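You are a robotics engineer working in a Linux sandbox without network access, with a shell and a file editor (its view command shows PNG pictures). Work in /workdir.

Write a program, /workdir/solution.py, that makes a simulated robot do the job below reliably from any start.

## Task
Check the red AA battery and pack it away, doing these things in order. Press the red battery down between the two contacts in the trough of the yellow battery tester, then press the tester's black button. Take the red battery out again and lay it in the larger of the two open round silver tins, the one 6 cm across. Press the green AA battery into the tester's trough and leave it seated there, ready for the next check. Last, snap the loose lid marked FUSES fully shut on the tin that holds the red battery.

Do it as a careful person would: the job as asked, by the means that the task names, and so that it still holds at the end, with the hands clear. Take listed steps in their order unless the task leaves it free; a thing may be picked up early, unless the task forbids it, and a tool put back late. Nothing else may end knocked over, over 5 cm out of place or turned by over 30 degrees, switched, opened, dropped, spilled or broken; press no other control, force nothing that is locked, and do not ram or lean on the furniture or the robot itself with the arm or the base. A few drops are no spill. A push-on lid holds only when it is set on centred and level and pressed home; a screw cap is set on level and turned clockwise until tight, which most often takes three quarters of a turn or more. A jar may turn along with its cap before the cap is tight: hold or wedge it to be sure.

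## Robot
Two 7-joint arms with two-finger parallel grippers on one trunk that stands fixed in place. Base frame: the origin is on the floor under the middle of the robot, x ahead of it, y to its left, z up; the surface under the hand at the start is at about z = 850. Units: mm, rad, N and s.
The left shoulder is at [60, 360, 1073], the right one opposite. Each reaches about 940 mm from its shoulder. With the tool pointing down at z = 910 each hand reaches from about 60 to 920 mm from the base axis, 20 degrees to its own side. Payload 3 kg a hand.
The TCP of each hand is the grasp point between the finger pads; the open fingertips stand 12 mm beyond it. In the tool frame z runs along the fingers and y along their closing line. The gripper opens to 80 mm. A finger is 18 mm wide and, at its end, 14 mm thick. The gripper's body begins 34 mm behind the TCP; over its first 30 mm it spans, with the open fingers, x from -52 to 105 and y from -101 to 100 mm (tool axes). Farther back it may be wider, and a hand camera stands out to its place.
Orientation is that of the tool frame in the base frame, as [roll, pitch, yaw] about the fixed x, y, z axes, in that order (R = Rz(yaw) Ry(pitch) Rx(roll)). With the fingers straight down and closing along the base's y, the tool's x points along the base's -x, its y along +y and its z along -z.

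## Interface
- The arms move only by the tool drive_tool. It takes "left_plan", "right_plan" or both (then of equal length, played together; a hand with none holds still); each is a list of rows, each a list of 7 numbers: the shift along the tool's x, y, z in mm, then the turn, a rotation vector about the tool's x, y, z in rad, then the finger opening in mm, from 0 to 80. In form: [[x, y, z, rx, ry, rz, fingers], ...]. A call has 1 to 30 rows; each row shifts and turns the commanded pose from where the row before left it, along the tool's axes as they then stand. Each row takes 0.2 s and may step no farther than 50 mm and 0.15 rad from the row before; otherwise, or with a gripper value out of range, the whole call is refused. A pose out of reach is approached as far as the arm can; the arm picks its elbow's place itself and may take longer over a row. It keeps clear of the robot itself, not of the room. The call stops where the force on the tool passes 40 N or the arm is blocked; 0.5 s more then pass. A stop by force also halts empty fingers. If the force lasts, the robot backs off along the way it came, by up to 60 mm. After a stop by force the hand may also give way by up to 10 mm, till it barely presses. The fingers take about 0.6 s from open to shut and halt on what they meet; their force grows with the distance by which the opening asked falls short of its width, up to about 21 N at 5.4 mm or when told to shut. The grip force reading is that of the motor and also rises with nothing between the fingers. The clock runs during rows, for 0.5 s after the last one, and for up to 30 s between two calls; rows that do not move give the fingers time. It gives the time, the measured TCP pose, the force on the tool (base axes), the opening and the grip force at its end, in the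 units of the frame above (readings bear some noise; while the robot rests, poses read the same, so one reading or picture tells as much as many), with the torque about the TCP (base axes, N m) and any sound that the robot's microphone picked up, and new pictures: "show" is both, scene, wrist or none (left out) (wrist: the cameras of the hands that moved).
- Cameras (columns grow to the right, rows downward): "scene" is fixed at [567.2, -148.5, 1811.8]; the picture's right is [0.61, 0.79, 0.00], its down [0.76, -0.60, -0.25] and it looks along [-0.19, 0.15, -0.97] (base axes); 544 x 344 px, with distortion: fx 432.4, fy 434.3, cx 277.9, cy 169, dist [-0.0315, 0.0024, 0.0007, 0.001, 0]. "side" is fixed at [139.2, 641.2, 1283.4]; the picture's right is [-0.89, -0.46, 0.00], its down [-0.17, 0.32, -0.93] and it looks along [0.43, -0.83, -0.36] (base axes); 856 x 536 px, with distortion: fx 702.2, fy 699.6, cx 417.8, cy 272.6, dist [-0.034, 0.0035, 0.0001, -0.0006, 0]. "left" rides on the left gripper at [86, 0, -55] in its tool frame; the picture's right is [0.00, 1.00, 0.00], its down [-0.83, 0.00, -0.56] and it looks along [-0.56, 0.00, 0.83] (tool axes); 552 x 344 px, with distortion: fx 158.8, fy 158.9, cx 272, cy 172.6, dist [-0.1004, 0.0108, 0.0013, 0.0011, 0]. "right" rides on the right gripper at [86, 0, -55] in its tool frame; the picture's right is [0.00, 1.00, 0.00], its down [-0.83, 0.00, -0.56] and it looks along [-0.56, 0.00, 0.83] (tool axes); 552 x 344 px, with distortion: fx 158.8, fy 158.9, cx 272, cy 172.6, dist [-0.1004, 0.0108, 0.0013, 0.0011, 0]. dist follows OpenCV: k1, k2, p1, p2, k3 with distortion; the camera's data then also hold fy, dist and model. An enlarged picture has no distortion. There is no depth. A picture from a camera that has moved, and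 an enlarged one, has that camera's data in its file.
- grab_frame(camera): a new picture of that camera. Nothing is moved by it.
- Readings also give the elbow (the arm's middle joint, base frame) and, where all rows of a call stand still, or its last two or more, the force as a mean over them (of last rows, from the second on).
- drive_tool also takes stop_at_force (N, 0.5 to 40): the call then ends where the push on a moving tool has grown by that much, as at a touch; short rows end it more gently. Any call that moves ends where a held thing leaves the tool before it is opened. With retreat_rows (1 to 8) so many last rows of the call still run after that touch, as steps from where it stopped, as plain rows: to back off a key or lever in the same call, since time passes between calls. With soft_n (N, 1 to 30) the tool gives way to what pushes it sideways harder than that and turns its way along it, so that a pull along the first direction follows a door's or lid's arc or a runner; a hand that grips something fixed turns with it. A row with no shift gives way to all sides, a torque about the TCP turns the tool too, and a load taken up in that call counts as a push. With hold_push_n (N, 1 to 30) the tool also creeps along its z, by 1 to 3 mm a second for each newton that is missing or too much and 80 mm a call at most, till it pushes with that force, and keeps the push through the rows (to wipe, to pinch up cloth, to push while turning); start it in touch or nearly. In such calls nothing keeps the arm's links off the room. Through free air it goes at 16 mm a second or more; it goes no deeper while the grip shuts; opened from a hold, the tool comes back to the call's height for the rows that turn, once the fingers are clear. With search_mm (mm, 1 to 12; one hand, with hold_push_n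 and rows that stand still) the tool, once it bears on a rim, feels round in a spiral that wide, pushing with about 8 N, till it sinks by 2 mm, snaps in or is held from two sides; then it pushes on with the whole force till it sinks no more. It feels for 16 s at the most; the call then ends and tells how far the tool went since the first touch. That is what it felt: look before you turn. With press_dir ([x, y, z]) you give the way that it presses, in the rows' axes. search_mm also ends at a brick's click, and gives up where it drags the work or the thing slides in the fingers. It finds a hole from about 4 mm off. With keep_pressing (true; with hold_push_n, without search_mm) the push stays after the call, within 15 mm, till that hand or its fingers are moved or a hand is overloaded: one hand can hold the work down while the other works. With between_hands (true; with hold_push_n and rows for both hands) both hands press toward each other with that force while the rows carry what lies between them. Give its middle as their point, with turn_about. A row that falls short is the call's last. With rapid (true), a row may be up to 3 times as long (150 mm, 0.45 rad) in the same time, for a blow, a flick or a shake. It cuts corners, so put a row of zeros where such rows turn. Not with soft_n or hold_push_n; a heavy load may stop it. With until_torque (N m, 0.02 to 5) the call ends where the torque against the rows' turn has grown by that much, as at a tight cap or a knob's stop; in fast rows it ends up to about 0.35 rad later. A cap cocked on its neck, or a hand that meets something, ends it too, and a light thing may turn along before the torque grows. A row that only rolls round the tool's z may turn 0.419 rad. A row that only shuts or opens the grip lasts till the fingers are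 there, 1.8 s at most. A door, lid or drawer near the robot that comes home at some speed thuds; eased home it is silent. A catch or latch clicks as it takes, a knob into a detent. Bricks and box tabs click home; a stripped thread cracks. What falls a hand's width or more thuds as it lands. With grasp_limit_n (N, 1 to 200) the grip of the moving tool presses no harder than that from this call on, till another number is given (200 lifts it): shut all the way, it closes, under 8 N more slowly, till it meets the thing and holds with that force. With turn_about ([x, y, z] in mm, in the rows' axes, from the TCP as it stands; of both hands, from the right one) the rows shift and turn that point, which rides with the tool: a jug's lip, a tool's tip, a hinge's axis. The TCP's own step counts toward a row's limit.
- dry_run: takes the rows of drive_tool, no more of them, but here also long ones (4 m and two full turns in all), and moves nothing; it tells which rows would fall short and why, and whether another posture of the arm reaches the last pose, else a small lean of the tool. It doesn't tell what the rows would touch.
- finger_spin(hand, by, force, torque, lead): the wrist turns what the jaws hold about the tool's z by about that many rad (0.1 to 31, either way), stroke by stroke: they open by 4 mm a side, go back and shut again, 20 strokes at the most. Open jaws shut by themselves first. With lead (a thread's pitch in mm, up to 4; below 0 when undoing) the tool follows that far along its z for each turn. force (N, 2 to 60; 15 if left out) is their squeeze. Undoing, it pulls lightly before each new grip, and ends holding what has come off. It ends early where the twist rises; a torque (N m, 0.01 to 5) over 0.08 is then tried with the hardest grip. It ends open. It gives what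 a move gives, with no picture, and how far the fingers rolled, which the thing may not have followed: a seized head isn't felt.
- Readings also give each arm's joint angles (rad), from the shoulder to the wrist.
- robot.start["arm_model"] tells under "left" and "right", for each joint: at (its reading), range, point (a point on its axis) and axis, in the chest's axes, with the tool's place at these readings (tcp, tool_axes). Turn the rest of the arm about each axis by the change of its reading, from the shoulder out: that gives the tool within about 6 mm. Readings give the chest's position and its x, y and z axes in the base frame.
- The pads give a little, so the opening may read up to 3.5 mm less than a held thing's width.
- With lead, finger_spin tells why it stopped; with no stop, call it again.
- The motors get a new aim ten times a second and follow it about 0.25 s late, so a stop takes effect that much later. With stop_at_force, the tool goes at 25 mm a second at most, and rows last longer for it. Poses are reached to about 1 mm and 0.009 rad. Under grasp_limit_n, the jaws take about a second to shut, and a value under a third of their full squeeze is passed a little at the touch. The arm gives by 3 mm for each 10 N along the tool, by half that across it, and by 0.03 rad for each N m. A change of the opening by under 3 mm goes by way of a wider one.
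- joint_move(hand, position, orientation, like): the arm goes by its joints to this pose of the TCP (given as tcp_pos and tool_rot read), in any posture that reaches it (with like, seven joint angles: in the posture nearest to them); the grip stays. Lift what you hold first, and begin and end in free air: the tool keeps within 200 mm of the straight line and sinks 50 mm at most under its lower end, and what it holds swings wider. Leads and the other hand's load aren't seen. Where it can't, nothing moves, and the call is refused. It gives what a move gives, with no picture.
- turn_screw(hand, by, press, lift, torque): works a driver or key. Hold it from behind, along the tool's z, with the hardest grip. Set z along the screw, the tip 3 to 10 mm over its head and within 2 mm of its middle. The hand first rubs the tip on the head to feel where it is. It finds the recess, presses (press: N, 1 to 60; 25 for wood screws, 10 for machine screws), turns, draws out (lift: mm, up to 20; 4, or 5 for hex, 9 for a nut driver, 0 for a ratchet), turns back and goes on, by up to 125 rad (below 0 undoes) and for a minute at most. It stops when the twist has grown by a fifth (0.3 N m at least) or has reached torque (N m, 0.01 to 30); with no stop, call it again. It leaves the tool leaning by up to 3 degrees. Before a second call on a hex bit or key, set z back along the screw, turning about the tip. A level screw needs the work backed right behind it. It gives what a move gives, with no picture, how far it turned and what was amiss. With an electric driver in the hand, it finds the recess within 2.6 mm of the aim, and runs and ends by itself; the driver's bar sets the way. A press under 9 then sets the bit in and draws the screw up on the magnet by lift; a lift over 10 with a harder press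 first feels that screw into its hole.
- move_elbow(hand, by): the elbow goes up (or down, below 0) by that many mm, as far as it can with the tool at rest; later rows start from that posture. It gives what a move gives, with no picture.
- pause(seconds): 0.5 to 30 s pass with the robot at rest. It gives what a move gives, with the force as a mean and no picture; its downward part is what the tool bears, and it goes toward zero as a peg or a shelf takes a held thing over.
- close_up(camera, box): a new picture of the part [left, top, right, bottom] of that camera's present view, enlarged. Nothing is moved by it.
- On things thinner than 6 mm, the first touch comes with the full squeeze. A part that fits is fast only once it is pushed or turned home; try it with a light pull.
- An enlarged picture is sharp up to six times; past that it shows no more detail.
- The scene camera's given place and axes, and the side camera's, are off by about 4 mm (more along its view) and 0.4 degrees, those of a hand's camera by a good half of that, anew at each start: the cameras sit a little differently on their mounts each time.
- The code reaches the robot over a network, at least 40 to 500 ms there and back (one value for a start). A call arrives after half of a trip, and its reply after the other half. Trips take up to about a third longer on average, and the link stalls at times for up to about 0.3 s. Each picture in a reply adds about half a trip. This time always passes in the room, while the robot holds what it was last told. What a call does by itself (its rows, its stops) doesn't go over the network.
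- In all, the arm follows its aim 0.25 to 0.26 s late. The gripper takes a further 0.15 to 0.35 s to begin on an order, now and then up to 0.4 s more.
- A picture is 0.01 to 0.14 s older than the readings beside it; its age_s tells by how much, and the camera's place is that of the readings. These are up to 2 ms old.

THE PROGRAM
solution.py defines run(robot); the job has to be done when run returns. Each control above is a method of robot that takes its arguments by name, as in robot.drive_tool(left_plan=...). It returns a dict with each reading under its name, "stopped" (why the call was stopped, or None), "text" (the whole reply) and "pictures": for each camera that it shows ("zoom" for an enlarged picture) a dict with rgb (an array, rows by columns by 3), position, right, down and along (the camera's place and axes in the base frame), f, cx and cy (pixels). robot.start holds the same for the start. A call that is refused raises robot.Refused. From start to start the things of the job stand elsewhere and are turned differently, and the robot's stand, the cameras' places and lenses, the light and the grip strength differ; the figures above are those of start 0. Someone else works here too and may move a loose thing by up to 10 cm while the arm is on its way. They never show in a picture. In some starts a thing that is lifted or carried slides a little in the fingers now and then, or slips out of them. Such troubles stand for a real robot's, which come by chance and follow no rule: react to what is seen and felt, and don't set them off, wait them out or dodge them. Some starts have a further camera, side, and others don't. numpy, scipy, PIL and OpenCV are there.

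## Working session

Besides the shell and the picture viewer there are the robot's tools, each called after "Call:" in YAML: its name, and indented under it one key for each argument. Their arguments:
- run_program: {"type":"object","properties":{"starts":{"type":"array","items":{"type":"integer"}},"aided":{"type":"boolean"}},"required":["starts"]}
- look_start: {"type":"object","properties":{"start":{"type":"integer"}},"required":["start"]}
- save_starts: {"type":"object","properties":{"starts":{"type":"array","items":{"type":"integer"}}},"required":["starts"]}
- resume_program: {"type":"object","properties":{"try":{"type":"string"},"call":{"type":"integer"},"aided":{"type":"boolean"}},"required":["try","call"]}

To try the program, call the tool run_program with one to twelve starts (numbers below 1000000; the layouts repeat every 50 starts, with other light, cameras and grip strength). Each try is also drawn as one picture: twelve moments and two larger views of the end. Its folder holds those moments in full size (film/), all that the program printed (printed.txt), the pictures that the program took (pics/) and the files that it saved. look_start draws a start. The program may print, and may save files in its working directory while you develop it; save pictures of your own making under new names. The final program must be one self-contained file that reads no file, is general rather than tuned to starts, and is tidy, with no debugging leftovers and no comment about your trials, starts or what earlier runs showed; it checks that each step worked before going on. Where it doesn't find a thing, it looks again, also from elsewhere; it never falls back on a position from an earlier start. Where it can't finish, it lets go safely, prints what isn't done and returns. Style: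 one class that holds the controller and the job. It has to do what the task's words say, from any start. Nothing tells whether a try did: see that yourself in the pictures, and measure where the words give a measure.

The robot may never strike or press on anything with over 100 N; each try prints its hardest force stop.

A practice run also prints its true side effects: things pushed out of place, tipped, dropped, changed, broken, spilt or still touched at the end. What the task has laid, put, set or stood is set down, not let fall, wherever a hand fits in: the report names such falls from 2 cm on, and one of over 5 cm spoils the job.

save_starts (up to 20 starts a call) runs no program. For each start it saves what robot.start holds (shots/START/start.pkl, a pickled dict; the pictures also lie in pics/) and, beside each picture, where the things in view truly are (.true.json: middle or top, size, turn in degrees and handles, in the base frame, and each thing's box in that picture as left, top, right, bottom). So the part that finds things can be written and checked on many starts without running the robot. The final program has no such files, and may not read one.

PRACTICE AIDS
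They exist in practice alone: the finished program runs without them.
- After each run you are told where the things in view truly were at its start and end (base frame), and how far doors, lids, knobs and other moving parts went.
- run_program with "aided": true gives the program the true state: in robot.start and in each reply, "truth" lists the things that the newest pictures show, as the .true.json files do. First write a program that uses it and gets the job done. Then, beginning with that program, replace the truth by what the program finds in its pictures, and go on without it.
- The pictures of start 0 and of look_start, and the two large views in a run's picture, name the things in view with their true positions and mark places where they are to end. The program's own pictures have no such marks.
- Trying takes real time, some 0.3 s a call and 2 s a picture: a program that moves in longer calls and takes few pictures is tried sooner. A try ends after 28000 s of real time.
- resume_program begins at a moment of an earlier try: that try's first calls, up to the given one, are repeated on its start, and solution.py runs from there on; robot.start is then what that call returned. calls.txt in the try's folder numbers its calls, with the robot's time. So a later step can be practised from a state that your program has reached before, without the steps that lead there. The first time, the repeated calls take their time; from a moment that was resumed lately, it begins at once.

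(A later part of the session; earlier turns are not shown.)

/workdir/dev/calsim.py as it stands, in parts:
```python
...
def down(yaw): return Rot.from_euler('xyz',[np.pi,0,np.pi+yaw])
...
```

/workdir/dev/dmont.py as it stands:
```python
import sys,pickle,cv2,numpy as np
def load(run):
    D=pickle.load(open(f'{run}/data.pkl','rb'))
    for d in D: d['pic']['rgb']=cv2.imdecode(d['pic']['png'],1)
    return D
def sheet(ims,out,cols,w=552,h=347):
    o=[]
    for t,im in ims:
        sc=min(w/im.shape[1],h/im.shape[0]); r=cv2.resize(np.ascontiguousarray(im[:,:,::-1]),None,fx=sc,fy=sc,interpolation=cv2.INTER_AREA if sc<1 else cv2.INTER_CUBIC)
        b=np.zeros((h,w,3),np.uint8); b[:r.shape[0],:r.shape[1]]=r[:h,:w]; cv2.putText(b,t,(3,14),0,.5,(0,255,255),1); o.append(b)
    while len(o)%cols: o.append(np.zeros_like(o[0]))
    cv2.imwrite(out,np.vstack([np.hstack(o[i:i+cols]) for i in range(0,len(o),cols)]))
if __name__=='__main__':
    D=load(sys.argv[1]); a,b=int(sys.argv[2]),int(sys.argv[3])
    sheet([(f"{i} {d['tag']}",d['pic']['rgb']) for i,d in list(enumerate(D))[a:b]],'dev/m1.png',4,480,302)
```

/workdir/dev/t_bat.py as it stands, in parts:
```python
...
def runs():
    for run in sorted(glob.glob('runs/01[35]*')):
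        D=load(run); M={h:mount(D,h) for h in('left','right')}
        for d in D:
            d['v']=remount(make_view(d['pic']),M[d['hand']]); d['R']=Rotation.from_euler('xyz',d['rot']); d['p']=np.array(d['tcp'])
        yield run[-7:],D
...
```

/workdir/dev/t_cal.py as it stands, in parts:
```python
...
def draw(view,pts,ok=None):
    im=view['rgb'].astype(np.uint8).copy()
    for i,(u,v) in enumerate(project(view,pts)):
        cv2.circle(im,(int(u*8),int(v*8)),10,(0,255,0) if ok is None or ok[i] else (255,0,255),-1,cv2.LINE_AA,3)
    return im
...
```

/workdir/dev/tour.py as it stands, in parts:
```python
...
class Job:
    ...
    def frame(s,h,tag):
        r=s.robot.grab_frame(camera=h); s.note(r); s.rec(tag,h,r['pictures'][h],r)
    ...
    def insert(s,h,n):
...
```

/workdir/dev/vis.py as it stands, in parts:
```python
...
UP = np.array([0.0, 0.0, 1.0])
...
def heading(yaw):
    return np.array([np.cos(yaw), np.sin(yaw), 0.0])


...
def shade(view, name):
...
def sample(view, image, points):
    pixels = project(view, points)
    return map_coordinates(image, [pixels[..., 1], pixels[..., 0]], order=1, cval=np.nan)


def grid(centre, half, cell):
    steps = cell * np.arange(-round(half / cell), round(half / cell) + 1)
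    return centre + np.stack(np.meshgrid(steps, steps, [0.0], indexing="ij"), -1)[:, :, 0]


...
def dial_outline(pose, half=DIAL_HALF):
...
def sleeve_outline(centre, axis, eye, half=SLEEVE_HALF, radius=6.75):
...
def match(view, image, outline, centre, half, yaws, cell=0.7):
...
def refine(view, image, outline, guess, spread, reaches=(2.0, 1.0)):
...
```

View /workdir/dev/m2.png

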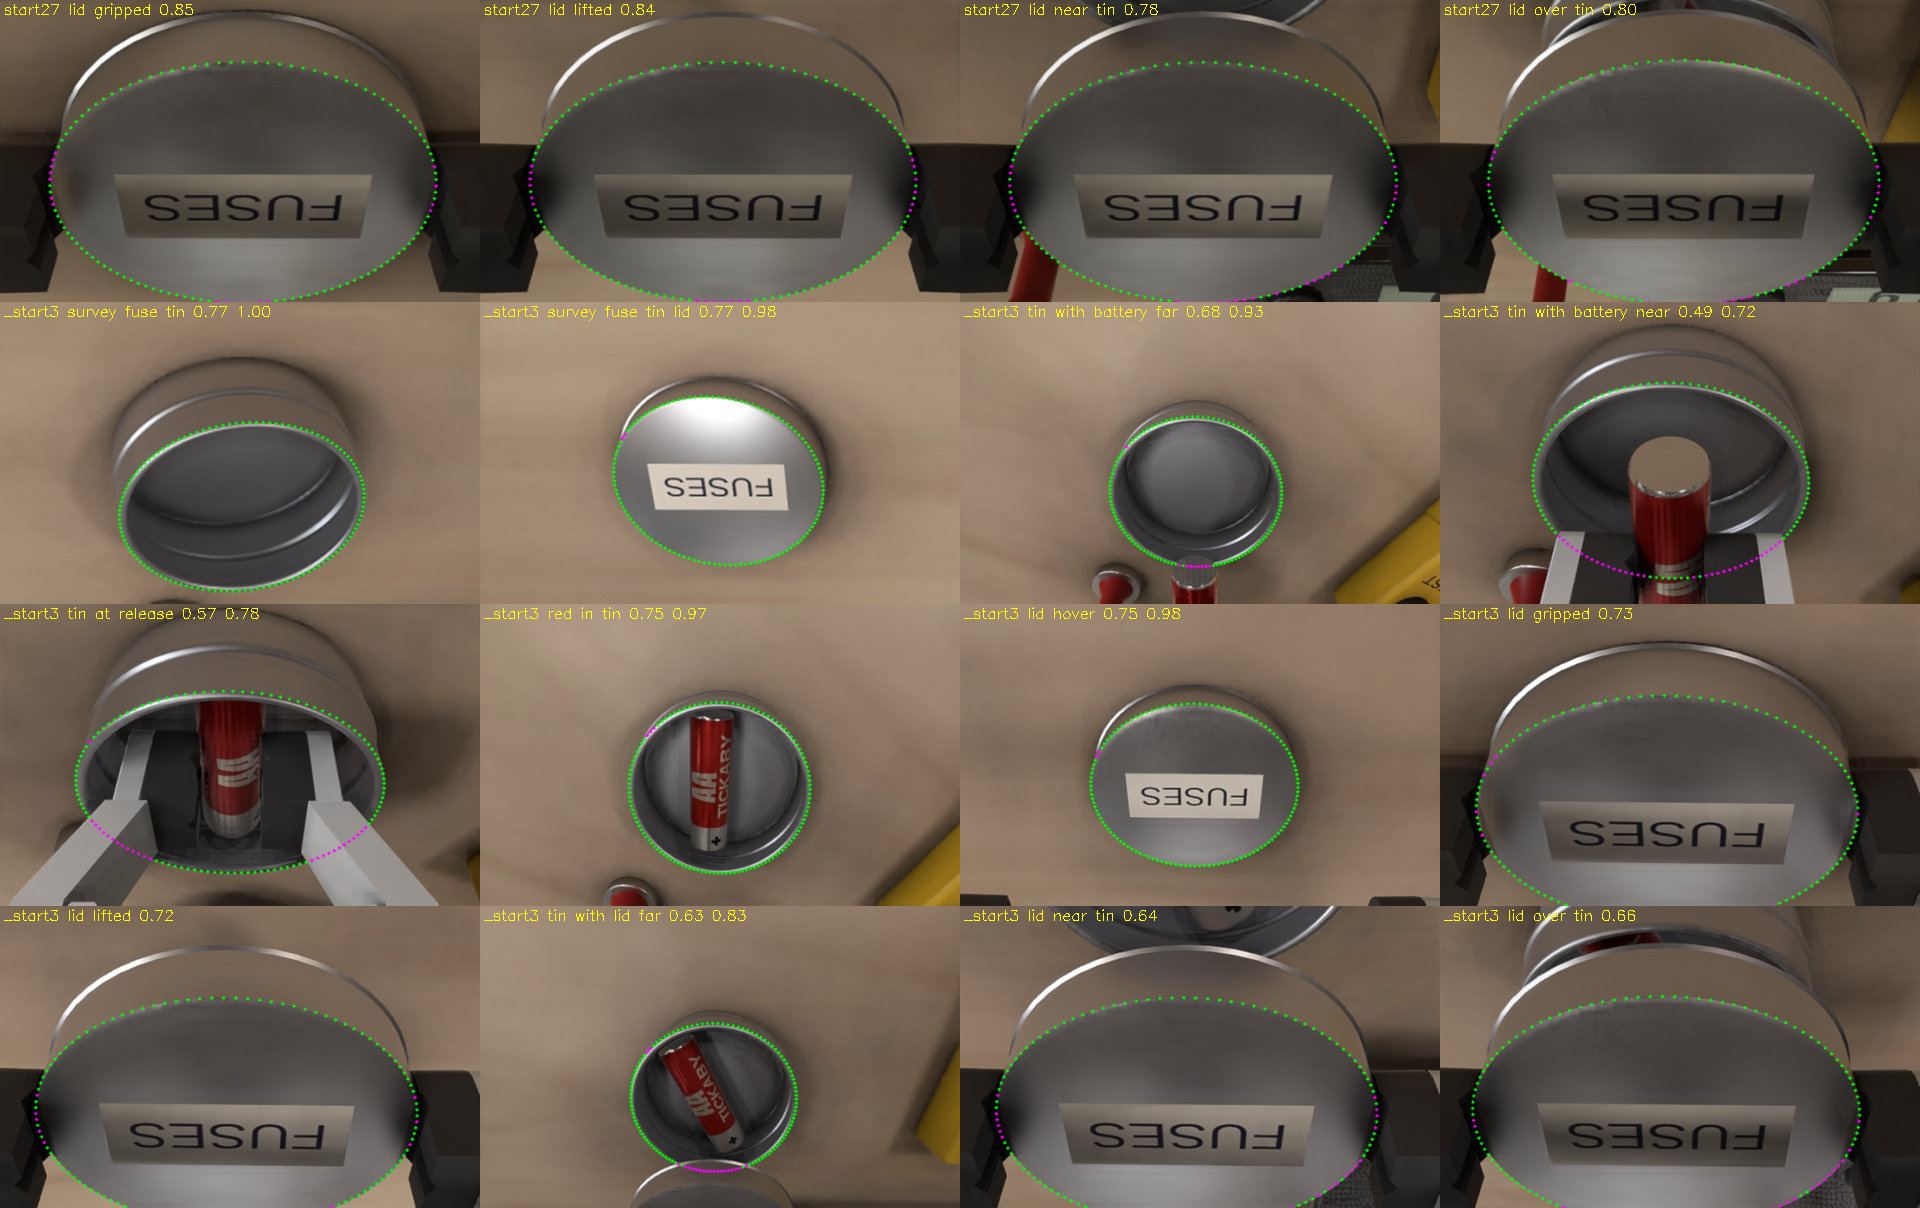

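```bash
cd /workdir && cat > dev/t_neg.py <<'E'
import sys; sys.path.insert(0,'dev')
from t_bat import *
ims=[]; rows={}
for run,D in runs():
    for d in D:
        tag=d['tag']; v=d['v']; R=d['R']
        if tag=='survey pick-up magnet':
            c=np.array(d['truth']['pick-up magnet']['centre']); im=shade(v,'red'); f=lambda p: sleeve_outline(p[:3],heading(p[3]),v['eye']); best=None
            for z in (857,869,881):
                P,S=match(v,im,f,np.r_[c[:2],z],55,np.radians(np.arange(0,180,6)))
                if best is None or S.max()>best[0]: best=(S.max(),P.reshape(-1,4)[S.argmax()])
            f2=lambda p: sleeve_outline(p[:3],heading(p[3])*np.cos(p[4])+UP*np.sin(p[4]),v['eye'],radius=p[5])
            p,ok,_=refine(v,im,f2,[*best[1],0,6.75],[3,3,4,.1,.1,.4]); print(run,'magnet',round(best[0],2),ok.reshape(4,15).mean(1),p); ims.append((run,draw(v,f2(p)[0],ok))); continue
        if tag in('survey fuse tin','fuse tin far','tin with battery far','red in tin','tin with lid far'): c=np.array(d['truth']['fuse tin']['centre']); c[2]=874
        elif tag in('survey fuse tin lid','fuse tin lid far','lid hover'): c=np.array(d['truth']['fuse tin lid']['centre']); c[2]=861
        elif tag in('closed','lid on'): c=np.array(d['truth']['fuse tin lid']['centre']); c[2]=875.5
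        else: continue
        o=[]
        for im in (shade(v,'white'),-shade(v,'silver')):
            P,S=match(v,im,lambda p:dial_outline(p,np.array([8,20.])),c,33,np.radians(np.arange(0,180,5))); o+=[S.max()]
        g=P.reshape(-1,4)[S.argmax()]
        spots=grid(c,24,.4); plan=sample(v,v['rgb'][...,0],spots); ink=cv2.morphologyEx(np.nan_to_num(plan),cv2.MORPH_CLOSE,np.ones((7,7)))
        o+=[((plan<.65*ink)&(np.linalg.norm(spots-c,axis=2)<24)).sum()*.16]
        if 'lid' in tag.split()[0]:
            im=shade(v,'white'); f=lambda p:dial_outline(np.r_[p[:2],c[2],p[2]],p[3:]); p,ok,_=refine(v,im,f,[*g[:2],g[3],8,20],[3,3,.1,2,2]); o+=[np.linalg.norm(p[:2]-c[:2]),*p[3:]]
        rows.setdefault(tag,[]).append(o)
        if tag=='lid on' and run[-1]=='6' or tag=='survey fuse tin lid': ims.append((run+tag+str(np.round(o[:3],2)),v['rgb'].astype(np.uint8)))
for k,r in rows.items(): r=np.array(r); print(k,len(r),*np.percentile(r,[0,50,100],axis=0))
sheet(ims[:16],'dev/m2.png',5,384,242)
E
python3 dev/t_neg.py
```

```text
start15 magnet 0.4 [0.   0.73 0.47 0.07] [789.23 -78.83 857.1    2.58  -0.02   6.86]
start22 magnet 0.44 [0.33 0.53 0.4  0.47] [ 792.94 -132.26  856.05    2.29   -0.01    5.48]
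start27 magnet 0.4 [0.   0.67 0.4  0.2 ] [ 690.05 -132.39  857.07    2.42   -0.03    6.67]
_start3 magnet 0.41 [0.   0.67 0.47 0.2 ] [792.42 -80.21 857.5    2.63  -0.02   6.96]
_start4 magnet 0.37 [0.93 0.   0.07 0.4 ] [699.73 -90.96 868.34   2.39  -0.05   6.82]
_start6 magnet 0.39 [0.   0.73 0.47 0.2 ] [ 739.93 -131.08  857.02    2.41   -0.03    6.66]
fuse tin far 2 [0.28 0.15 0.  ] [0.32 0.15 4.96] [0.35 0.16 9.92]
fuse tin lid far 2 [ 0.59  0.31 60.32] [ 0.6   0.32 69.36] [ 0.61  0.33 78.4 ]
tin with battery far 8 [0.3  0.15 7.52] [ 0.32  0.19 12.16] [ 0.37  0.26 33.6 ]
red in tin 8 [ 0.3  0.5 26.4] [ 0.36  0.54 39.92] [ 0.48  0.61 80.16]
lid hover 8 [ 0.69  0.34 60.8   0.28  8.54 20.15] [ 0.71  0.38 71.6   0.64  8.55 20.18] [ 0.72  0.41 81.44  1.07  8.61 20.31]
tin with lid far 8 [0.27 0.49 5.44] [ 0.3   0.52 26.  ] [ 0.35  0.6  54.88]
lid on 8 [ 0.44  0.24 61.76  0.53  8.02 20.21] [ 0.69  0.39 73.36  0.93  8.61 20.29] [ 0.71  0.44 96.48  1.4   8.62 21.13]
closed 8 [ 0.69  0.36 61.12] [ 0.71  0.39 70.48] [ 0.72  0.44 78.56]
survey fuse tin 6 [0.25 0.14 1.28] [0.29 0.18 8.64] [ 0.42  0.2  35.04]
survey fuse tin lid 6 [ 0.43  0.32 64.96] [ 0.59  0.44 71.92] [ 0.67  0.49 76.48]
```

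View /workdir/dev/m2.png

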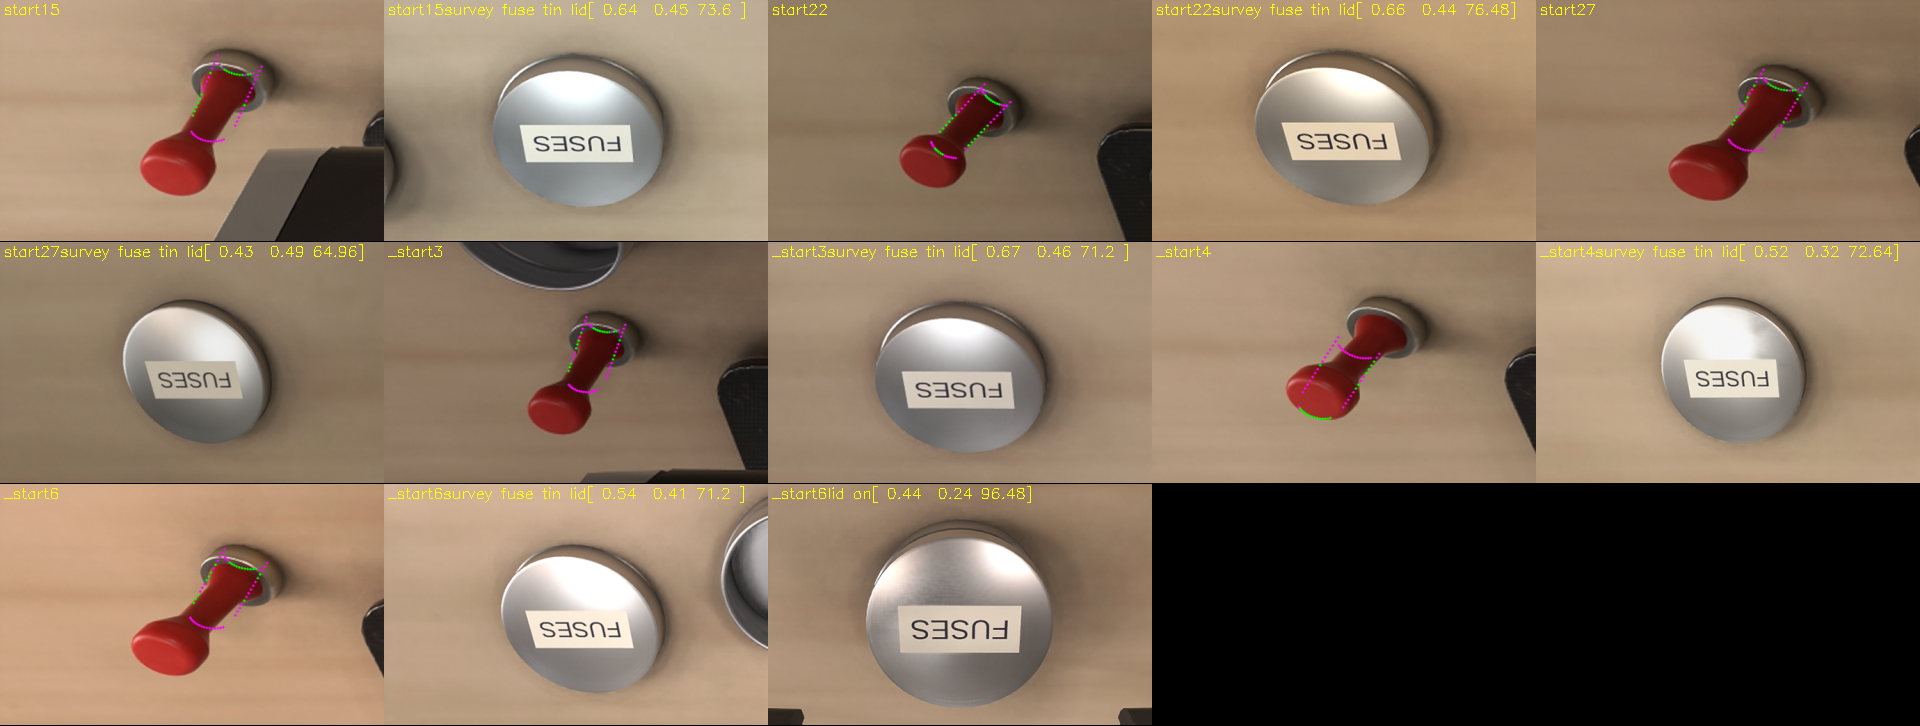

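```bash
cd /workdir && cat > dev/t_word.py <<'E'
import sys; sys.path.insert(0,'dev')
from t_bat import *
def template(w,h,cell=.5,blur=1.2):
    word=np.zeros((80,260),np.uint8); cv2.putText(word,'FUSES',(10,65),cv2.FONT_HERSHEY_SIMPLEX,2,255,5)
    x,y,a,b=cv2.boundingRect(word); word=cv2.resize(word[y:y+b,x:x+a],(round(w/cell),round(h/cell)),interpolation=cv2.INTER_AREA)
    return cv2.GaussianBlur(np.pad(255-word,4,constant_values=255).astype(np.float32),(0,0),blur)
def score(v,c,T):
    plan=cv2.GaussianBlur(np.nan_to_num(sample(v,v['rgb'][...,0],grid(c,24,.5))),(0,0),1.); m=len(plan)//2
    return max(cv2.matchTemplate(cv2.warpAffine(plan,cv2.getRotationMatrix2D((m,m),a,1),plan.shape)[m-18:m+19],T,cv2.TM_CCOEFF_NORMED).max() for a in range(0,360,4))
S=[]
for run,D in runs():
    for d in D:
        tag=d['tag']
        if tag in('survey fuse tin','fuse tin far','tin with battery far','red in tin','tin with lid far'): c=np.array(d['truth']['fuse tin']['centre']); c[2]=874; S.append((0,d['v'],c))
        elif tag in('survey fuse tin lid','fuse tin lid far','lid hover'): c=np.array(d['truth']['fuse tin lid']['centre']); c[2]=861; S.append((1,d['v'],c))
        elif tag in('closed',): c=np.array(d['truth']['fuse tin lid']['centre']); c[2]=875.5; S.append((1,d['v'],c))
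for w,h in((29,7.5),(30,7.5),(31,7.5),(32,7.5),(31,8.5),(31,6.5)):
    T=template(w,h); r=np.array([(k,score(v,c,T)) for k,v,c in S]); print(w,h,np.percentile(r[r[:,0]==1,1],[0,50,100]),np.percentile(r[r[:,0]==0,1],[0,50,100]))
T=template(31,7.5); r=[score(v,c+UP*13,T) for k,v,c in S if k]; print(np.round(r,2))
E
python3 dev/t_word.py
```

```text
29 7.5 [0.62 0.66 0.71] [0.01 0.23 0.37]
30 7.5 [0.74 0.79 0.83] [0.01 0.22 0.36]
31 7.5 [0.86 0.89 0.92] [-0.    0.21  0.35]
32 7.5 [0.9  0.93 0.95] [-0.01  0.2   0.34]
31 8.5 [0.77 0.8  0.82] [-0.01  0.2   0.32]
31 6.5 [0.81 0.86 0.9 ] [0.   0.23 0.39]
[0.51 0.31 0.33 0.75 0.32 0.34 0.38 0.33 0.35 0.4  0.31 0.34 0.69 0.32 0.35 0.39 0.33 0.33 0.83 0.33 0.33 0.27 0.32 0.35]
```

Create /workdir/dev/main.py:
```python
"""Test the red AA battery, pack it in the large tin, seat the green one and shut the tin.

Things are found by fitting their outlines to the edges that the hand cameras see. Each step
looks before it acts, checks its result, and begins afresh after a setback (a RuntimeError)
such as a slip or a thing that has been moved. Units are mm, rad and N, in the base frame.

A thing's pose is seven numbers: a point, a direction, and how much wider its outline looks.
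    tester    middle of the dial     from the trough toward the dial
    battery   its middle             from the silver cap toward the flat end
    tin, lid  middle of the top      out of the top
A hand's stance is (position, yaw, lean), the lean being a rotation vector in the base frame.
"""
import cv2
import numpy as np
from scipy.ndimage import gaussian_filter, gaussian_filter1d, map_coordinates, maximum_filter
from scipy.optimize import least_squares
from scipy.spatial.transform import Rotation

UP = np.array([0.0, 0.0, 1.0])
UPRIGHT = np.zeros(3)
ATTEMPTS = 8

# The robot.
SIDE = {"left": 1, "right": -1}
OTHER = {"left": "right", "right": "left"}
REACH = 795.0
FINGERTIP = 12.0
TABLE_ABOUT = 850.0

# Heights over the table: of the empty hand, of the looking hand, and under a carried thing.
CLEAR_HEIGHT = 75.0
VIEW_HEIGHT = 100.0
CARRY_GAP = 47.0

# The batteries.
BATTERIES = ("red", "green")
BATTERY_RADIUS = 7.25
SLEEVE_HALF = 18.75
SLEEVE_SHIFT = 5.55
GRIP_DEPTH = 4.7

# The tester. Places are given from the dial's middle; the shelf is its flat top by the trough.
DIAL_HALF = (19.1, 26.15)
DIAL_HEIGHT = 24.6
SEAT = np.array([-54.3, -12.0, -5.35])
SHELF = np.array([-27.0, -12.0, -0.6])
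BUTTON = np.array([0.0, -43.0, 4.4])
BUTTON_TRAVEL = 5.0
TROUGH_LEAN = 0.286

# The tin and its lid.
RIM_RADIUS = 30.05
RIM_HEIGHT = 24.0
TIN_FLOOR = 3.7
LID_RADIUS = 31.1
LID_HEIGHT = 11.0
SHUT_HEIGHT = 25.5
HOOK_TILT = 0.175

# For each thing: the tint it shows in, its half size, the heights at which it may lie, and how
# far a fit may take each number of its pose.
BATTERY_LOOKS = {"size": 26, "levels": (7.25, 19.25, 31.25), "spread": (3, 3, 3, 0.1, 0.1, 0.05, 0.4)}
LOOKS = {
    "red": {"tint": "red", **BATTERY_LOOKS},
    "green": {"tint": "green", **BATTERY_LOOKS},
    "tester": {"tint": "white", "size": 34, "levels": (DIAL_HEIGHT,), "spread": (3, 3, 0, 0.05, 0.05, 0, 0.1)},
    "tin": {"tint": "silver", "size": 32, "levels": (RIM_HEIGHT,), "spread": (3, 3, 0, 0, 0, 0, 0.1)},
    "lid": {"tint": "silver", "size": 32, "levels": (11, 19, 26, 35), "spread": (3, 3, 3, 0.1, 0.1, 0, 0.02)},
}


def unit(vectors):
    return vectors / np.linalg.norm(vectors, axis=-1, keepdims=True)


def heading(yaw):
    return np.array([np.cos(yaw), np.sin(yaw), 0.0])


def bearing(vector):
    return np.arctan2(vector[1], vector[0])


def apart(first, second):
    """Level distance between two points."""
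    return np.linalg.norm(first[..., :2] - second[..., :2], axis=-1)


def orient(yaw, lean):
    """The tool's rotation in a stance; its camera looks down and along the heading."""
    return Rotation.from_rotvec(lean) * Rotation.from_euler("xyz", [np.pi, 0, np.pi + yaw])


def grid(centre, half, cell):
    """A level square of points."""
    steps = cell * np.arange(-round(half / cell), round(half / cell) + 1)
    return centre + np.stack(np.meshgrid(steps, steps, [0.0], indexing="ij"), -1)[:, :, 0]


def require(condition, trouble):
    if not condition:
        raise RuntimeError(trouble)


class Job:
    """The controller of the two arms, and the job that it does with them."""

    def __init__(self, robot):
        self.robot = robot
        self.reading = robot.start
        self.table = TABLE_ABOUT
        self.table_felt = False
        self.aim, self.opening, self.lens, self.mount = {}, {}, {}, {}
        for hand in SIDE:
            self.hand = hand
            self.aim[hand] = self.measured_stance()
            self.opening[hand] = 80.0
            position, rotation = self.tool()
            view = self.make_view(robot.start["pictures"][hand], hand)
            self.lens[hand] = {**view, "eye": rotation.inv().apply(view["eye"] - position),
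                               "axes": rotation.inv().apply(view["axes"])}
        self.known = {}
        self.last_view = {}
        self.origin = {}
        self.held = None
        self.snapped = False
        self.jammed = False

    # ---------------------------------------------------------------- pictures

    def call(self, control, **arguments):
        """Use one of the robot's controls and listen for the lid's snap."""
        reply = getattr(self.robot, control)(**arguments)
        self.snapped |= any("heard" in line and "snap" in line for line in reply["text"].splitlines())
        return reply

    def make_view(self, picture, camera):
        view = {
            "rgb": picture["rgb"].astype(np.float32),
            "eye": np.array(picture["position"], float),
            "axes": np.array([picture["right"], picture["down"], picture["along"]], float),
            "focal": np.array([picture["f"], picture.get("fy", picture["f"])]),
            "middle": np.array([picture["cx"], picture["cy"]]),
            "dist": picture.get("dist", np.zeros(5)),
        }
        return self.remount(view, self.mount.get(camera, np.zeros(6)))

    @staticmethod
    def remount(view, mount):
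        """Correct a view by the shift and the turn with which its camera sits on the mount."""
        return {**view, "eye": view["eye"] + mount[:3] @ view["axes"],
                "axes": Rotation.from_rotvec(mount[3:]).as_matrix() @ view["axes"]}

    @staticmethod
    def project(view, points):
        local = (points - view["eye"]) @ view["axes"].T
        depth = np.maximum(local[..., 2], 1.0)
        x, y = local[..., 0] / depth, local[..., 1] / depth
        k1, k2, p1, p2, k3 = view["dist"]
        r2 = x * x + y * y
        gain = 1 + r2 * (k1 + r2 * (k2 + r2 * k3))
        bent = [x * gain + 2 * p1 * x * y + p2 * (r2 + 2 * x * x),
                y * gain + 2 * p2 * x * y + p1 * (r2 + 2 * y * y)]
        return view["middle"] + view["focal"] * np.stack(bent, -1)

    def zoom(self, centre, half, camera=None):
        """An enlarged view of a level disc, or None if it lies outside the camera's field."""
        camera = camera or self.hand
        position, rotation = self.tool(camera)
        lens = self.lens[camera]
        lens = {**lens, "eye": position + rotation.apply(lens["eye"]), "axes": rotation.apply(lens["axes"])}
        rim = np.array([centre + half * heading(yaw) for yaw in np.linspace(0, 2 * np.pi, 24)])
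        pixels = np.clip(self.project(lens, rim), 0, np.array(lens["rgb"].shape[1::-1]) - 1)
        if np.ptp(pixels, axis=0).min() < 10:
            return None
        box = [int(value) for value in (*pixels.min(0), *pixels.max(0))]
        return self.make_view(self.call("close_up", camera=camera, box=box)["pictures"]["zoom"], camera)

    @staticmethod
    def tinted(view, tint):
        """An image that is about one higher on things of this tint than around them."""
        red, green, blue = cv2.split(cv2.GaussianBlur(view["rgb"], (0, 0), 0.7) + 4)
        if tint == "white":
            return blue / np.percentile(blue, 90)
        more, less, contrast = {
            "red": (red, np.maximum(green, blue), 0.5),
            "green": (green, np.maximum(red, blue), 0.4),
            "yellow": (np.minimum(red, green), blue, 0.7),
            "silver": (blue, red, 0.2),
        }[tint]
        return (more - less) / (more + less) / contrast

    def sample(self, view, image, points):
        """The image's values at points in the room; NaN outside the picture."""
        pixels = self.project(view, points)
        return map_coordinates(image, [pixels[..., 1], pixels[..., 0]], order=1, cval=np.nan)

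    # ---------------------------------------------------------------- outlines

    @staticmethod
    def outline(name, pose, eye):
        """Points on a thing's visible edges, with the outward and the lengthwise way at each."""
        centre, direction, swell = pose[:3], unit(pose[3:6]), pose[6]
        if name == "tester":
            axes = direction, np.cross(UP, direction)
            run = np.linspace(-1, 1, 25)[:, None]
            sides = [(k, sign) for k in (0, 1) for sign in (-1, 1)]
            points = [sign * (DIAL_HALF[k] + swell) * axes[k] + run * (DIAL_HALF[1 - k] - 2) * axes[1 - k]
                      for k, sign in sides]
            outward = np.repeat([sign * axes[k] for k, sign in sides], len(run), axis=0)
            return centre + np.vstack(points), outward, np.cross(UP, outward)
        if name in BATTERIES:
            across = unit(np.cross(direction, eye - centre))
            run = np.linspace(-1, 1, 15)[:, None]
            arc = np.cos(0.8 * run) * np.cross(across, direction) + np.sin(0.8 * run) * across
            points = [sign * SLEEVE_HALF * direction + BATTERY_RADIUS * arc for sign in (-1, 1)]
            points += [sign * (BATTERY_RADIUS - 0.5 + swell) * across + run * (SLEEVE_HALF - 2) * direction
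                       for sign in (-1, 1)]
            outward = np.repeat([-direction, direction, -across, across], len(run), axis=0)
            lengthwise = [np.cross(direction, arc)] * 2 + [np.tile(direction, (2 * len(run), 1))]
            return centre + SLEEVE_SHIFT * direction + np.vstack(points), outward, np.vstack(lengthwise)
        first = unit(np.cross([0.0, 1.0, 0.0], direction))
        angles = np.linspace(0, 2 * np.pi, 120, endpoint=False)[:, None]
        outward = np.cos(angles) * first + np.sin(angles) * np.cross(direction, first)
        radius = RIM_RADIUS if name == "tin" else LID_RADIUS
        return centre + (radius + swell) * outward, outward, np.cross(direction, outward)

    def match(self, view, image, name, poses, half, cell=0.7):
        """Slide the outlines of poses that share their point over a level square.

        Gives the best pose at each spot of the square, and its score.
        """
        centre, eye = poses[0][:3], view["eye"]
        spots = grid(centre, half, cell)
        plan = gaussian_filter(self.sample(view, image, spots), 1.0)
        slopes = np.nan_to_num(np.array(np.gradient(plan), np.float32)) / cell
        slopes /= np.hypot(*slopes) + 0.08
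        scores = np.zeros((len(poses), *plan.shape), np.float32)
        for pose, score in zip(poses, scores):
            points, outward, _ = self.outline(name, pose, eye)
            flat = eye + (points - eye) * (centre[2] - eye[2]) / (points[:, 2:] - eye[2])
            index = np.round((flat - centre)[:, :2] / cell).astype(int)
            size = np.abs(index).max()
            for k in (0, 1):
                kernel = np.zeros((2 * size + 1, 2 * size + 1), np.float32)
                np.add.at(kernel, tuple((index + size).T), -outward[:, k] / len(points))
                score += cv2.filter2D(slopes[k], -1, kernel, borderType=cv2.BORDER_CONSTANT)
        return np.dstack([spots, np.array(poses)[scores.argmax(0), 3:]]), scores.max(0)

    def trace(self, view, image, name, pose, reach):
        """Find the edges near an outline, each as a plane through the camera."""
        points, outward, lengthwise = self.outline(name, pose, view["eye"])
        step, margin = 0.1, 10
        count = round(reach / step) + margin
        offsets = step * np.arange(-count, count + 1)
        profiles = self.sample(view, image, points[:, None] + offsets[:, None] * outward[:, None])
        falls = np.nan_to_num(-gaussian_filter1d(profiles, 2.0, axis=1, order=1))[:, margin:-margin] / step
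        peaks = falls.argmax(1)
        found = points + offsets[margin + peaks][:, None] * outward
        return {
            "view": view, "image": image,
            "planes": unit(np.cross(found - view["eye"], lengthwise)) @ view["axes"].T,
            "good": (peaks > 0) & (peaks < falls.shape[1] - 1) & (falls.max(1) > 0.12),
        }

    def gaps(self, name, pose, edges, view=None):
        """How far an outline lies from traced edges."""
        view = view or edges["view"]
        points = self.outline(name, pose, view["eye"])[0]
        return np.sum((points - view["eye"]) @ view["axes"].T * edges["planes"], axis=1)

    def fit(self, name, guess, traces, spread, tolerance):
        """The pose near a guess that best suits traced edges; gaps over the tolerance count less."""
        def errors(change):
            gaps = np.concatenate([self.gaps(name, guess + change * spread, edges)[edges["good"]]
                                   for edges in traces])
            softened = np.sign(gaps) * tolerance * np.sqrt(np.log1p((gaps / tolerance) ** 2))
            return np.concatenate([softened / 0.3, change])

        pose = guess + least_squares(errors, np.zeros(7), method="lm").x * spread
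        pose[3:6] = unit(pose[3:6])
        return pose

    def refine(self, name, guess, traces, reaches):
        """Trace and fit in turn. Gives the pose, the edges, and the least share of them that agree."""
        spread = np.array(LOOKS[name]["spread"], float)
        if not self.table_felt:
            spread[2] = 10
        pose = guess
        for reach in reaches:
            traces = [self.trace(edges["view"], edges["image"], name, pose, reach) for edges in traces]
            pose = self.fit(name, pose, traces, spread, 0.3)
        for edges in traces:
            edges["good"] &= np.abs(self.gaps(name, pose, edges)) < 0.6
        return pose, traces, min(edges["good"].mean() for edges in traces)

    def right_way_round(self, view, name, pose):
        """Settle the half turn that the outline of a battery or of the dial leaves open."""
        turned = pose * [1, 1, 1, -1, -1, -1, 1]
        if name == "tester":
            tint = "yellow"
            case = np.array([[-30, -12, 0], [-45, -12, 0], [-34, 20, 0], [-34, -44, 0]])
            probes = [self.on_tester(case, option) for option in (pose, turned)]
        elif name in BATTERIES:
            tint = "silver"
            turned[:3] += 2 * SLEEVE_SHIFT * pose[3:6]
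            cap = np.linspace(-21, -15.5, 8)[:, None]
            probes = [option[:3] + cap * option[3:6] + BATTERY_RADIUS * UP for option in (pose, turned)]
        else:
            return pose
        values = np.nan_to_num(self.sample(view, self.tinted(view, tint), np.array(probes)), nan=-1).mean(1)
        return pose if values[0] > values[1] else turned

    def reads_fuses(self, view, centre):
        """Whether the word FUSES is written across a place, at any turn."""
        word = np.zeros((80, 260), np.uint8)
        cv2.putText(word, "FUSES", (10, 65), cv2.FONT_HERSHEY_SIMPLEX, 2, 255, 5)
        left, top, width, height = cv2.boundingRect(word)
        word = cv2.resize(word[top:top + height, left:left + width], (64, 15), interpolation=cv2.INTER_AREA)
        word = gaussian_filter(-np.pad(word, 4).astype(np.float32), 1.2)
        plan = gaussian_filter(np.nan_to_num(self.sample(view, view["rgb"][..., 0], grid(centre, 24, 0.5))), 1.0)
        middle = len(plan) // 2
        for degrees in range(0, 360, 4):
            turned = cv2.warpAffine(plan, cv2.getRotationMatrix2D((middle, middle), degrees, 1), plan.shape)
            if cv2.matchTemplate(turned[middle - 18:middle + 19], word, cv2.TM_CCOEFF_NORMED).max() > 0.55:
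                return True
        return False

    # ---------------------------------------------------------------- finding things

    def sight(self, name, guess, afresh=False, camera=None):
        """Measure a thing in one enlarged view. Gives its pose and edges, or None twice.

        Afresh, only the guess's place is used, and any turn and likely height is tried.
        """
        looks = LOOKS[name]
        half = looks["size"] + (45 if afresh else 22)
        view = self.zoom(guess[:3], half, camera)
        if view is None:
            return None, None
        image = self.tinted(view, looks["tint"])
        groups = [[guess]]
        if afresh:
            turns = np.arange(0, np.pi, 0.06 if name == "tester" else 0.1)
            directions = [UP] if name in ("tin", "lid") else [heading(turn) for turn in turns]
            doubt = (0,) if self.table_felt or name != "tester" else (-20, 0, 20)
            groups = [[np.r_[guess[:2], self.table + level + lift, direction, 0] for direction in directions]
                      for level in looks["levels"] for lift in doubt]
        poses, scores = max((self.match(view, image, name, group, half) for group in groups),
                            key=lambda result: result[1].max())
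        if scores.max() < 0.25:
            return None, None
        pose = poses.reshape(-1, 7)[scores.argmax()]
        if afresh:
            pose = self.right_way_round(view, name, pose)
        pose, (edges,), share = self.refine(name, pose, [{"view": view, "image": image}], (4, 2, 1))
        if share < (0.68 if afresh else 0.55):
            return None, None
        if afresh and name in ("tin", "lid") and self.reads_fuses(view, pose[:3]) != (name == "lid"):
            return None, None
        return pose, edges

    def scan(self, name, camera):
        """Look for a thing in a camera's whole field, checking the likeliest places enlarged."""
        view = self.make_view(self.call("grab_frame", camera=camera)["pictures"][camera], camera)
        centre, half, cell = np.array([500, 0, self.table + 15]), 600, 1.5
        if name in ("tin", "lid"):
            spots, scores = self.match(view, self.tinted(view, "silver"), name, [np.r_[centre, UP, 0]], half, cell)
            scores -= 0.15
        else:
            tint, level, blur = {"red": ("red", 0.65, 5), "green": ("green", 0.2, 5), "tester": ("yellow", 0.6, 22)}[name]
            spots = grid(centre, half, cell)
            mask = (self.sample(view, self.tinted(view, tint), spots) > level).astype(np.float32)
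            scores = gaussian_filter(mask, blur) - gaussian_filter(mask, 2.5 * blur) - 0.05
        nearest = np.minimum(*(apart(spots, self.shoulder(hand)) for hand in SIDE))
        peaks = (scores == maximum_filter(scores, 31)) & (scores > 0) & (nearest < REACH + 40) & (spots[..., 0] > 250)
        for spot in spots[peaks][np.argsort(-scores[peaks])[:5]]:
            pose, edges = self.sight(name, spot, afresh=True, camera=camera)
            if pose is not None:
                self.known[name], self.last_view[name] = pose, edges["view"]
                return True
        return False

    def lookouts(self):
        """Give one camera after another to search with, moving to new viewpoints in between."""
        yield self.hand
        here = self.aim[self.hand][0].copy()
        if not self.held:
            here = self.within_reach(np.r_[here[:2], self.table + 190], 40)
        for turn in (0, -2, 2):
            self.travel(here, self.middle_yaw(here) + turn, opening=None if self.held else 80)
            yield self.hand
        if self.held:
            return
        for hand in (self.hand, OTHER[self.hand]):
            self.use(hand)
            for ahead, aside in ((500, 100), (500, 380), (700, 220)):
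                self.travel(np.array([ahead, aside * SIDE[hand], self.table + 220]), 0, opening=80)
                yield hand

    def place(self, name):
        """A thing's pose as last seen; it is searched for if it has been lost."""
        found = name in self.known or any(self.scan(name, camera) for camera in self.lookouts())
        require(found, f"{name}: not found")
        return self.known[name]

    def refresh(self, name):
        """Measure a thing again where it was, and forget it if it is gone. Tells whether it has stayed."""
        before = self.known.pop(name)
        pose, edges = self.sight(name, before)
        if pose is None:
            return False
        self.known[name], self.last_view[name] = pose, edges["view"]
        return apart(pose, before) < 5

    def approach(self, name, stance, opening=None):
        """Go to the stance that belongs to a thing's pose, following the thing if it has been moved."""
        for _ in range(4):
            self.travel(*stance(self.place(name)), opening=opening)
            if self.refresh(name):
                return self.known[name]
        raise RuntimeError(f"{name}: not where it was seen")

    def locate(self, name, goal=None):
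        """Find a battery or the lid, with its height and tilt, from two viewpoints above it."""
        for _ in range(4):
            self.choose_hand(name, goal)
            pose, traces = self.known.pop(name), []
            yaw = bearing(pose[:3] - self.shoulder())
            above = np.r_[pose[:2], self.table + VIEW_HEIGHT] + 55 * heading(yaw)
            for aside in (-28, 28):
                self.travel(self.within_reach(above + aside * heading(yaw + np.pi / 2), 10), yaw, opening=80)
                seen, edges = self.sight(name, pose, afresh=not traces)
                if seen is None:
                    break
                pose, traces = seen, traces + [edges]
            else:
                pose = self.fit(name, pose, traces, np.array(LOOKS[name]["spread"]) * 3, 10)
                pose, traces, share = self.refine(name, pose, traces, (2, 1))
                if share > 0.55 and pose[2] > self.table + 3:
                    self.known[name], self.last_view[name] = pose, traces[0]["view"]
                    return pose
        raise RuntimeError(f"{name}: not seen clearly")

    def calibrate(self):
        """Work out how the hand's camera really sits, from views of the tester's dial."""
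        dial, traces = self.place("tester"), []
        outward = bearing(dial[:3] - self.shoulder())
        for turn, height in ((-2.4, 55), (-1.2, 70), (-0.3, 170), (0.6, 80)):
            position = self.within_reach(dial[:3] - 40 * heading(outward) + height * UP, 10)
            self.travel(position, outward + turn * SIDE[self.hand], opening=80)
            pose, edges = self.sight("tester", dial, afresh=not traces)
            if pose is None:
                del self.known["tester"]
                raise RuntimeError("tester: not where it was seen")
            dial, traces = pose, traces + [edges]

        def solve(height_spread):
            spread = np.array([3, 3, 3, 0.006, 0.006, 0.006, 20, 20, height_spread, 0.1, 0.1, 0, 0.05])
            guess = np.r_[np.zeros(6), dial[:2], self.table + DIAL_HEIGHT, dial[3:6], 0]

            def errors(change):
                mount, pose = np.split(guess + change * spread, [6])
                gaps = [self.gaps("tester", pose, edges, self.remount(edges["view"], mount))[edges["good"]]
                        for edges in traces]
                return np.concatenate(gaps + [change])

            result = least_squares(errors, np.zeros(13), method="lm")
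            mount, pose = np.split(guess + result.x * spread, [6])
            self.known["tester"] = np.r_[pose[:3], unit(pose[3:6]), 0]
            require(np.std(result.fun[:-13]) < 0.5, "tester: it moved while it was being measured")
            return mount

        if not self.table_felt:
            solve(20)
            self.feel_table()
        self.mount[self.hand] = solve(0)

    def feel_table(self):
        """Take the table's height from a light touch on a bare corner of the tester's top."""
        spot = self.on_tester(SHELF + [0, -18, FINGERTIP])
        self.travel(spot + 20 * UP, self.easy_yaw(spot, bearing(self.known["tester"][3:6])), opening=0)
        require(self.touch(spot - 8 * UP, 2.5), "tester: its top was not felt")
        self.table = self.tool()[0][2] - FINGERTIP - SHELF[2] - DIAL_HEIGHT
        self.table_felt = True
        self.shift(20 * UP)

    def on_tester(self, offset, tester=None):
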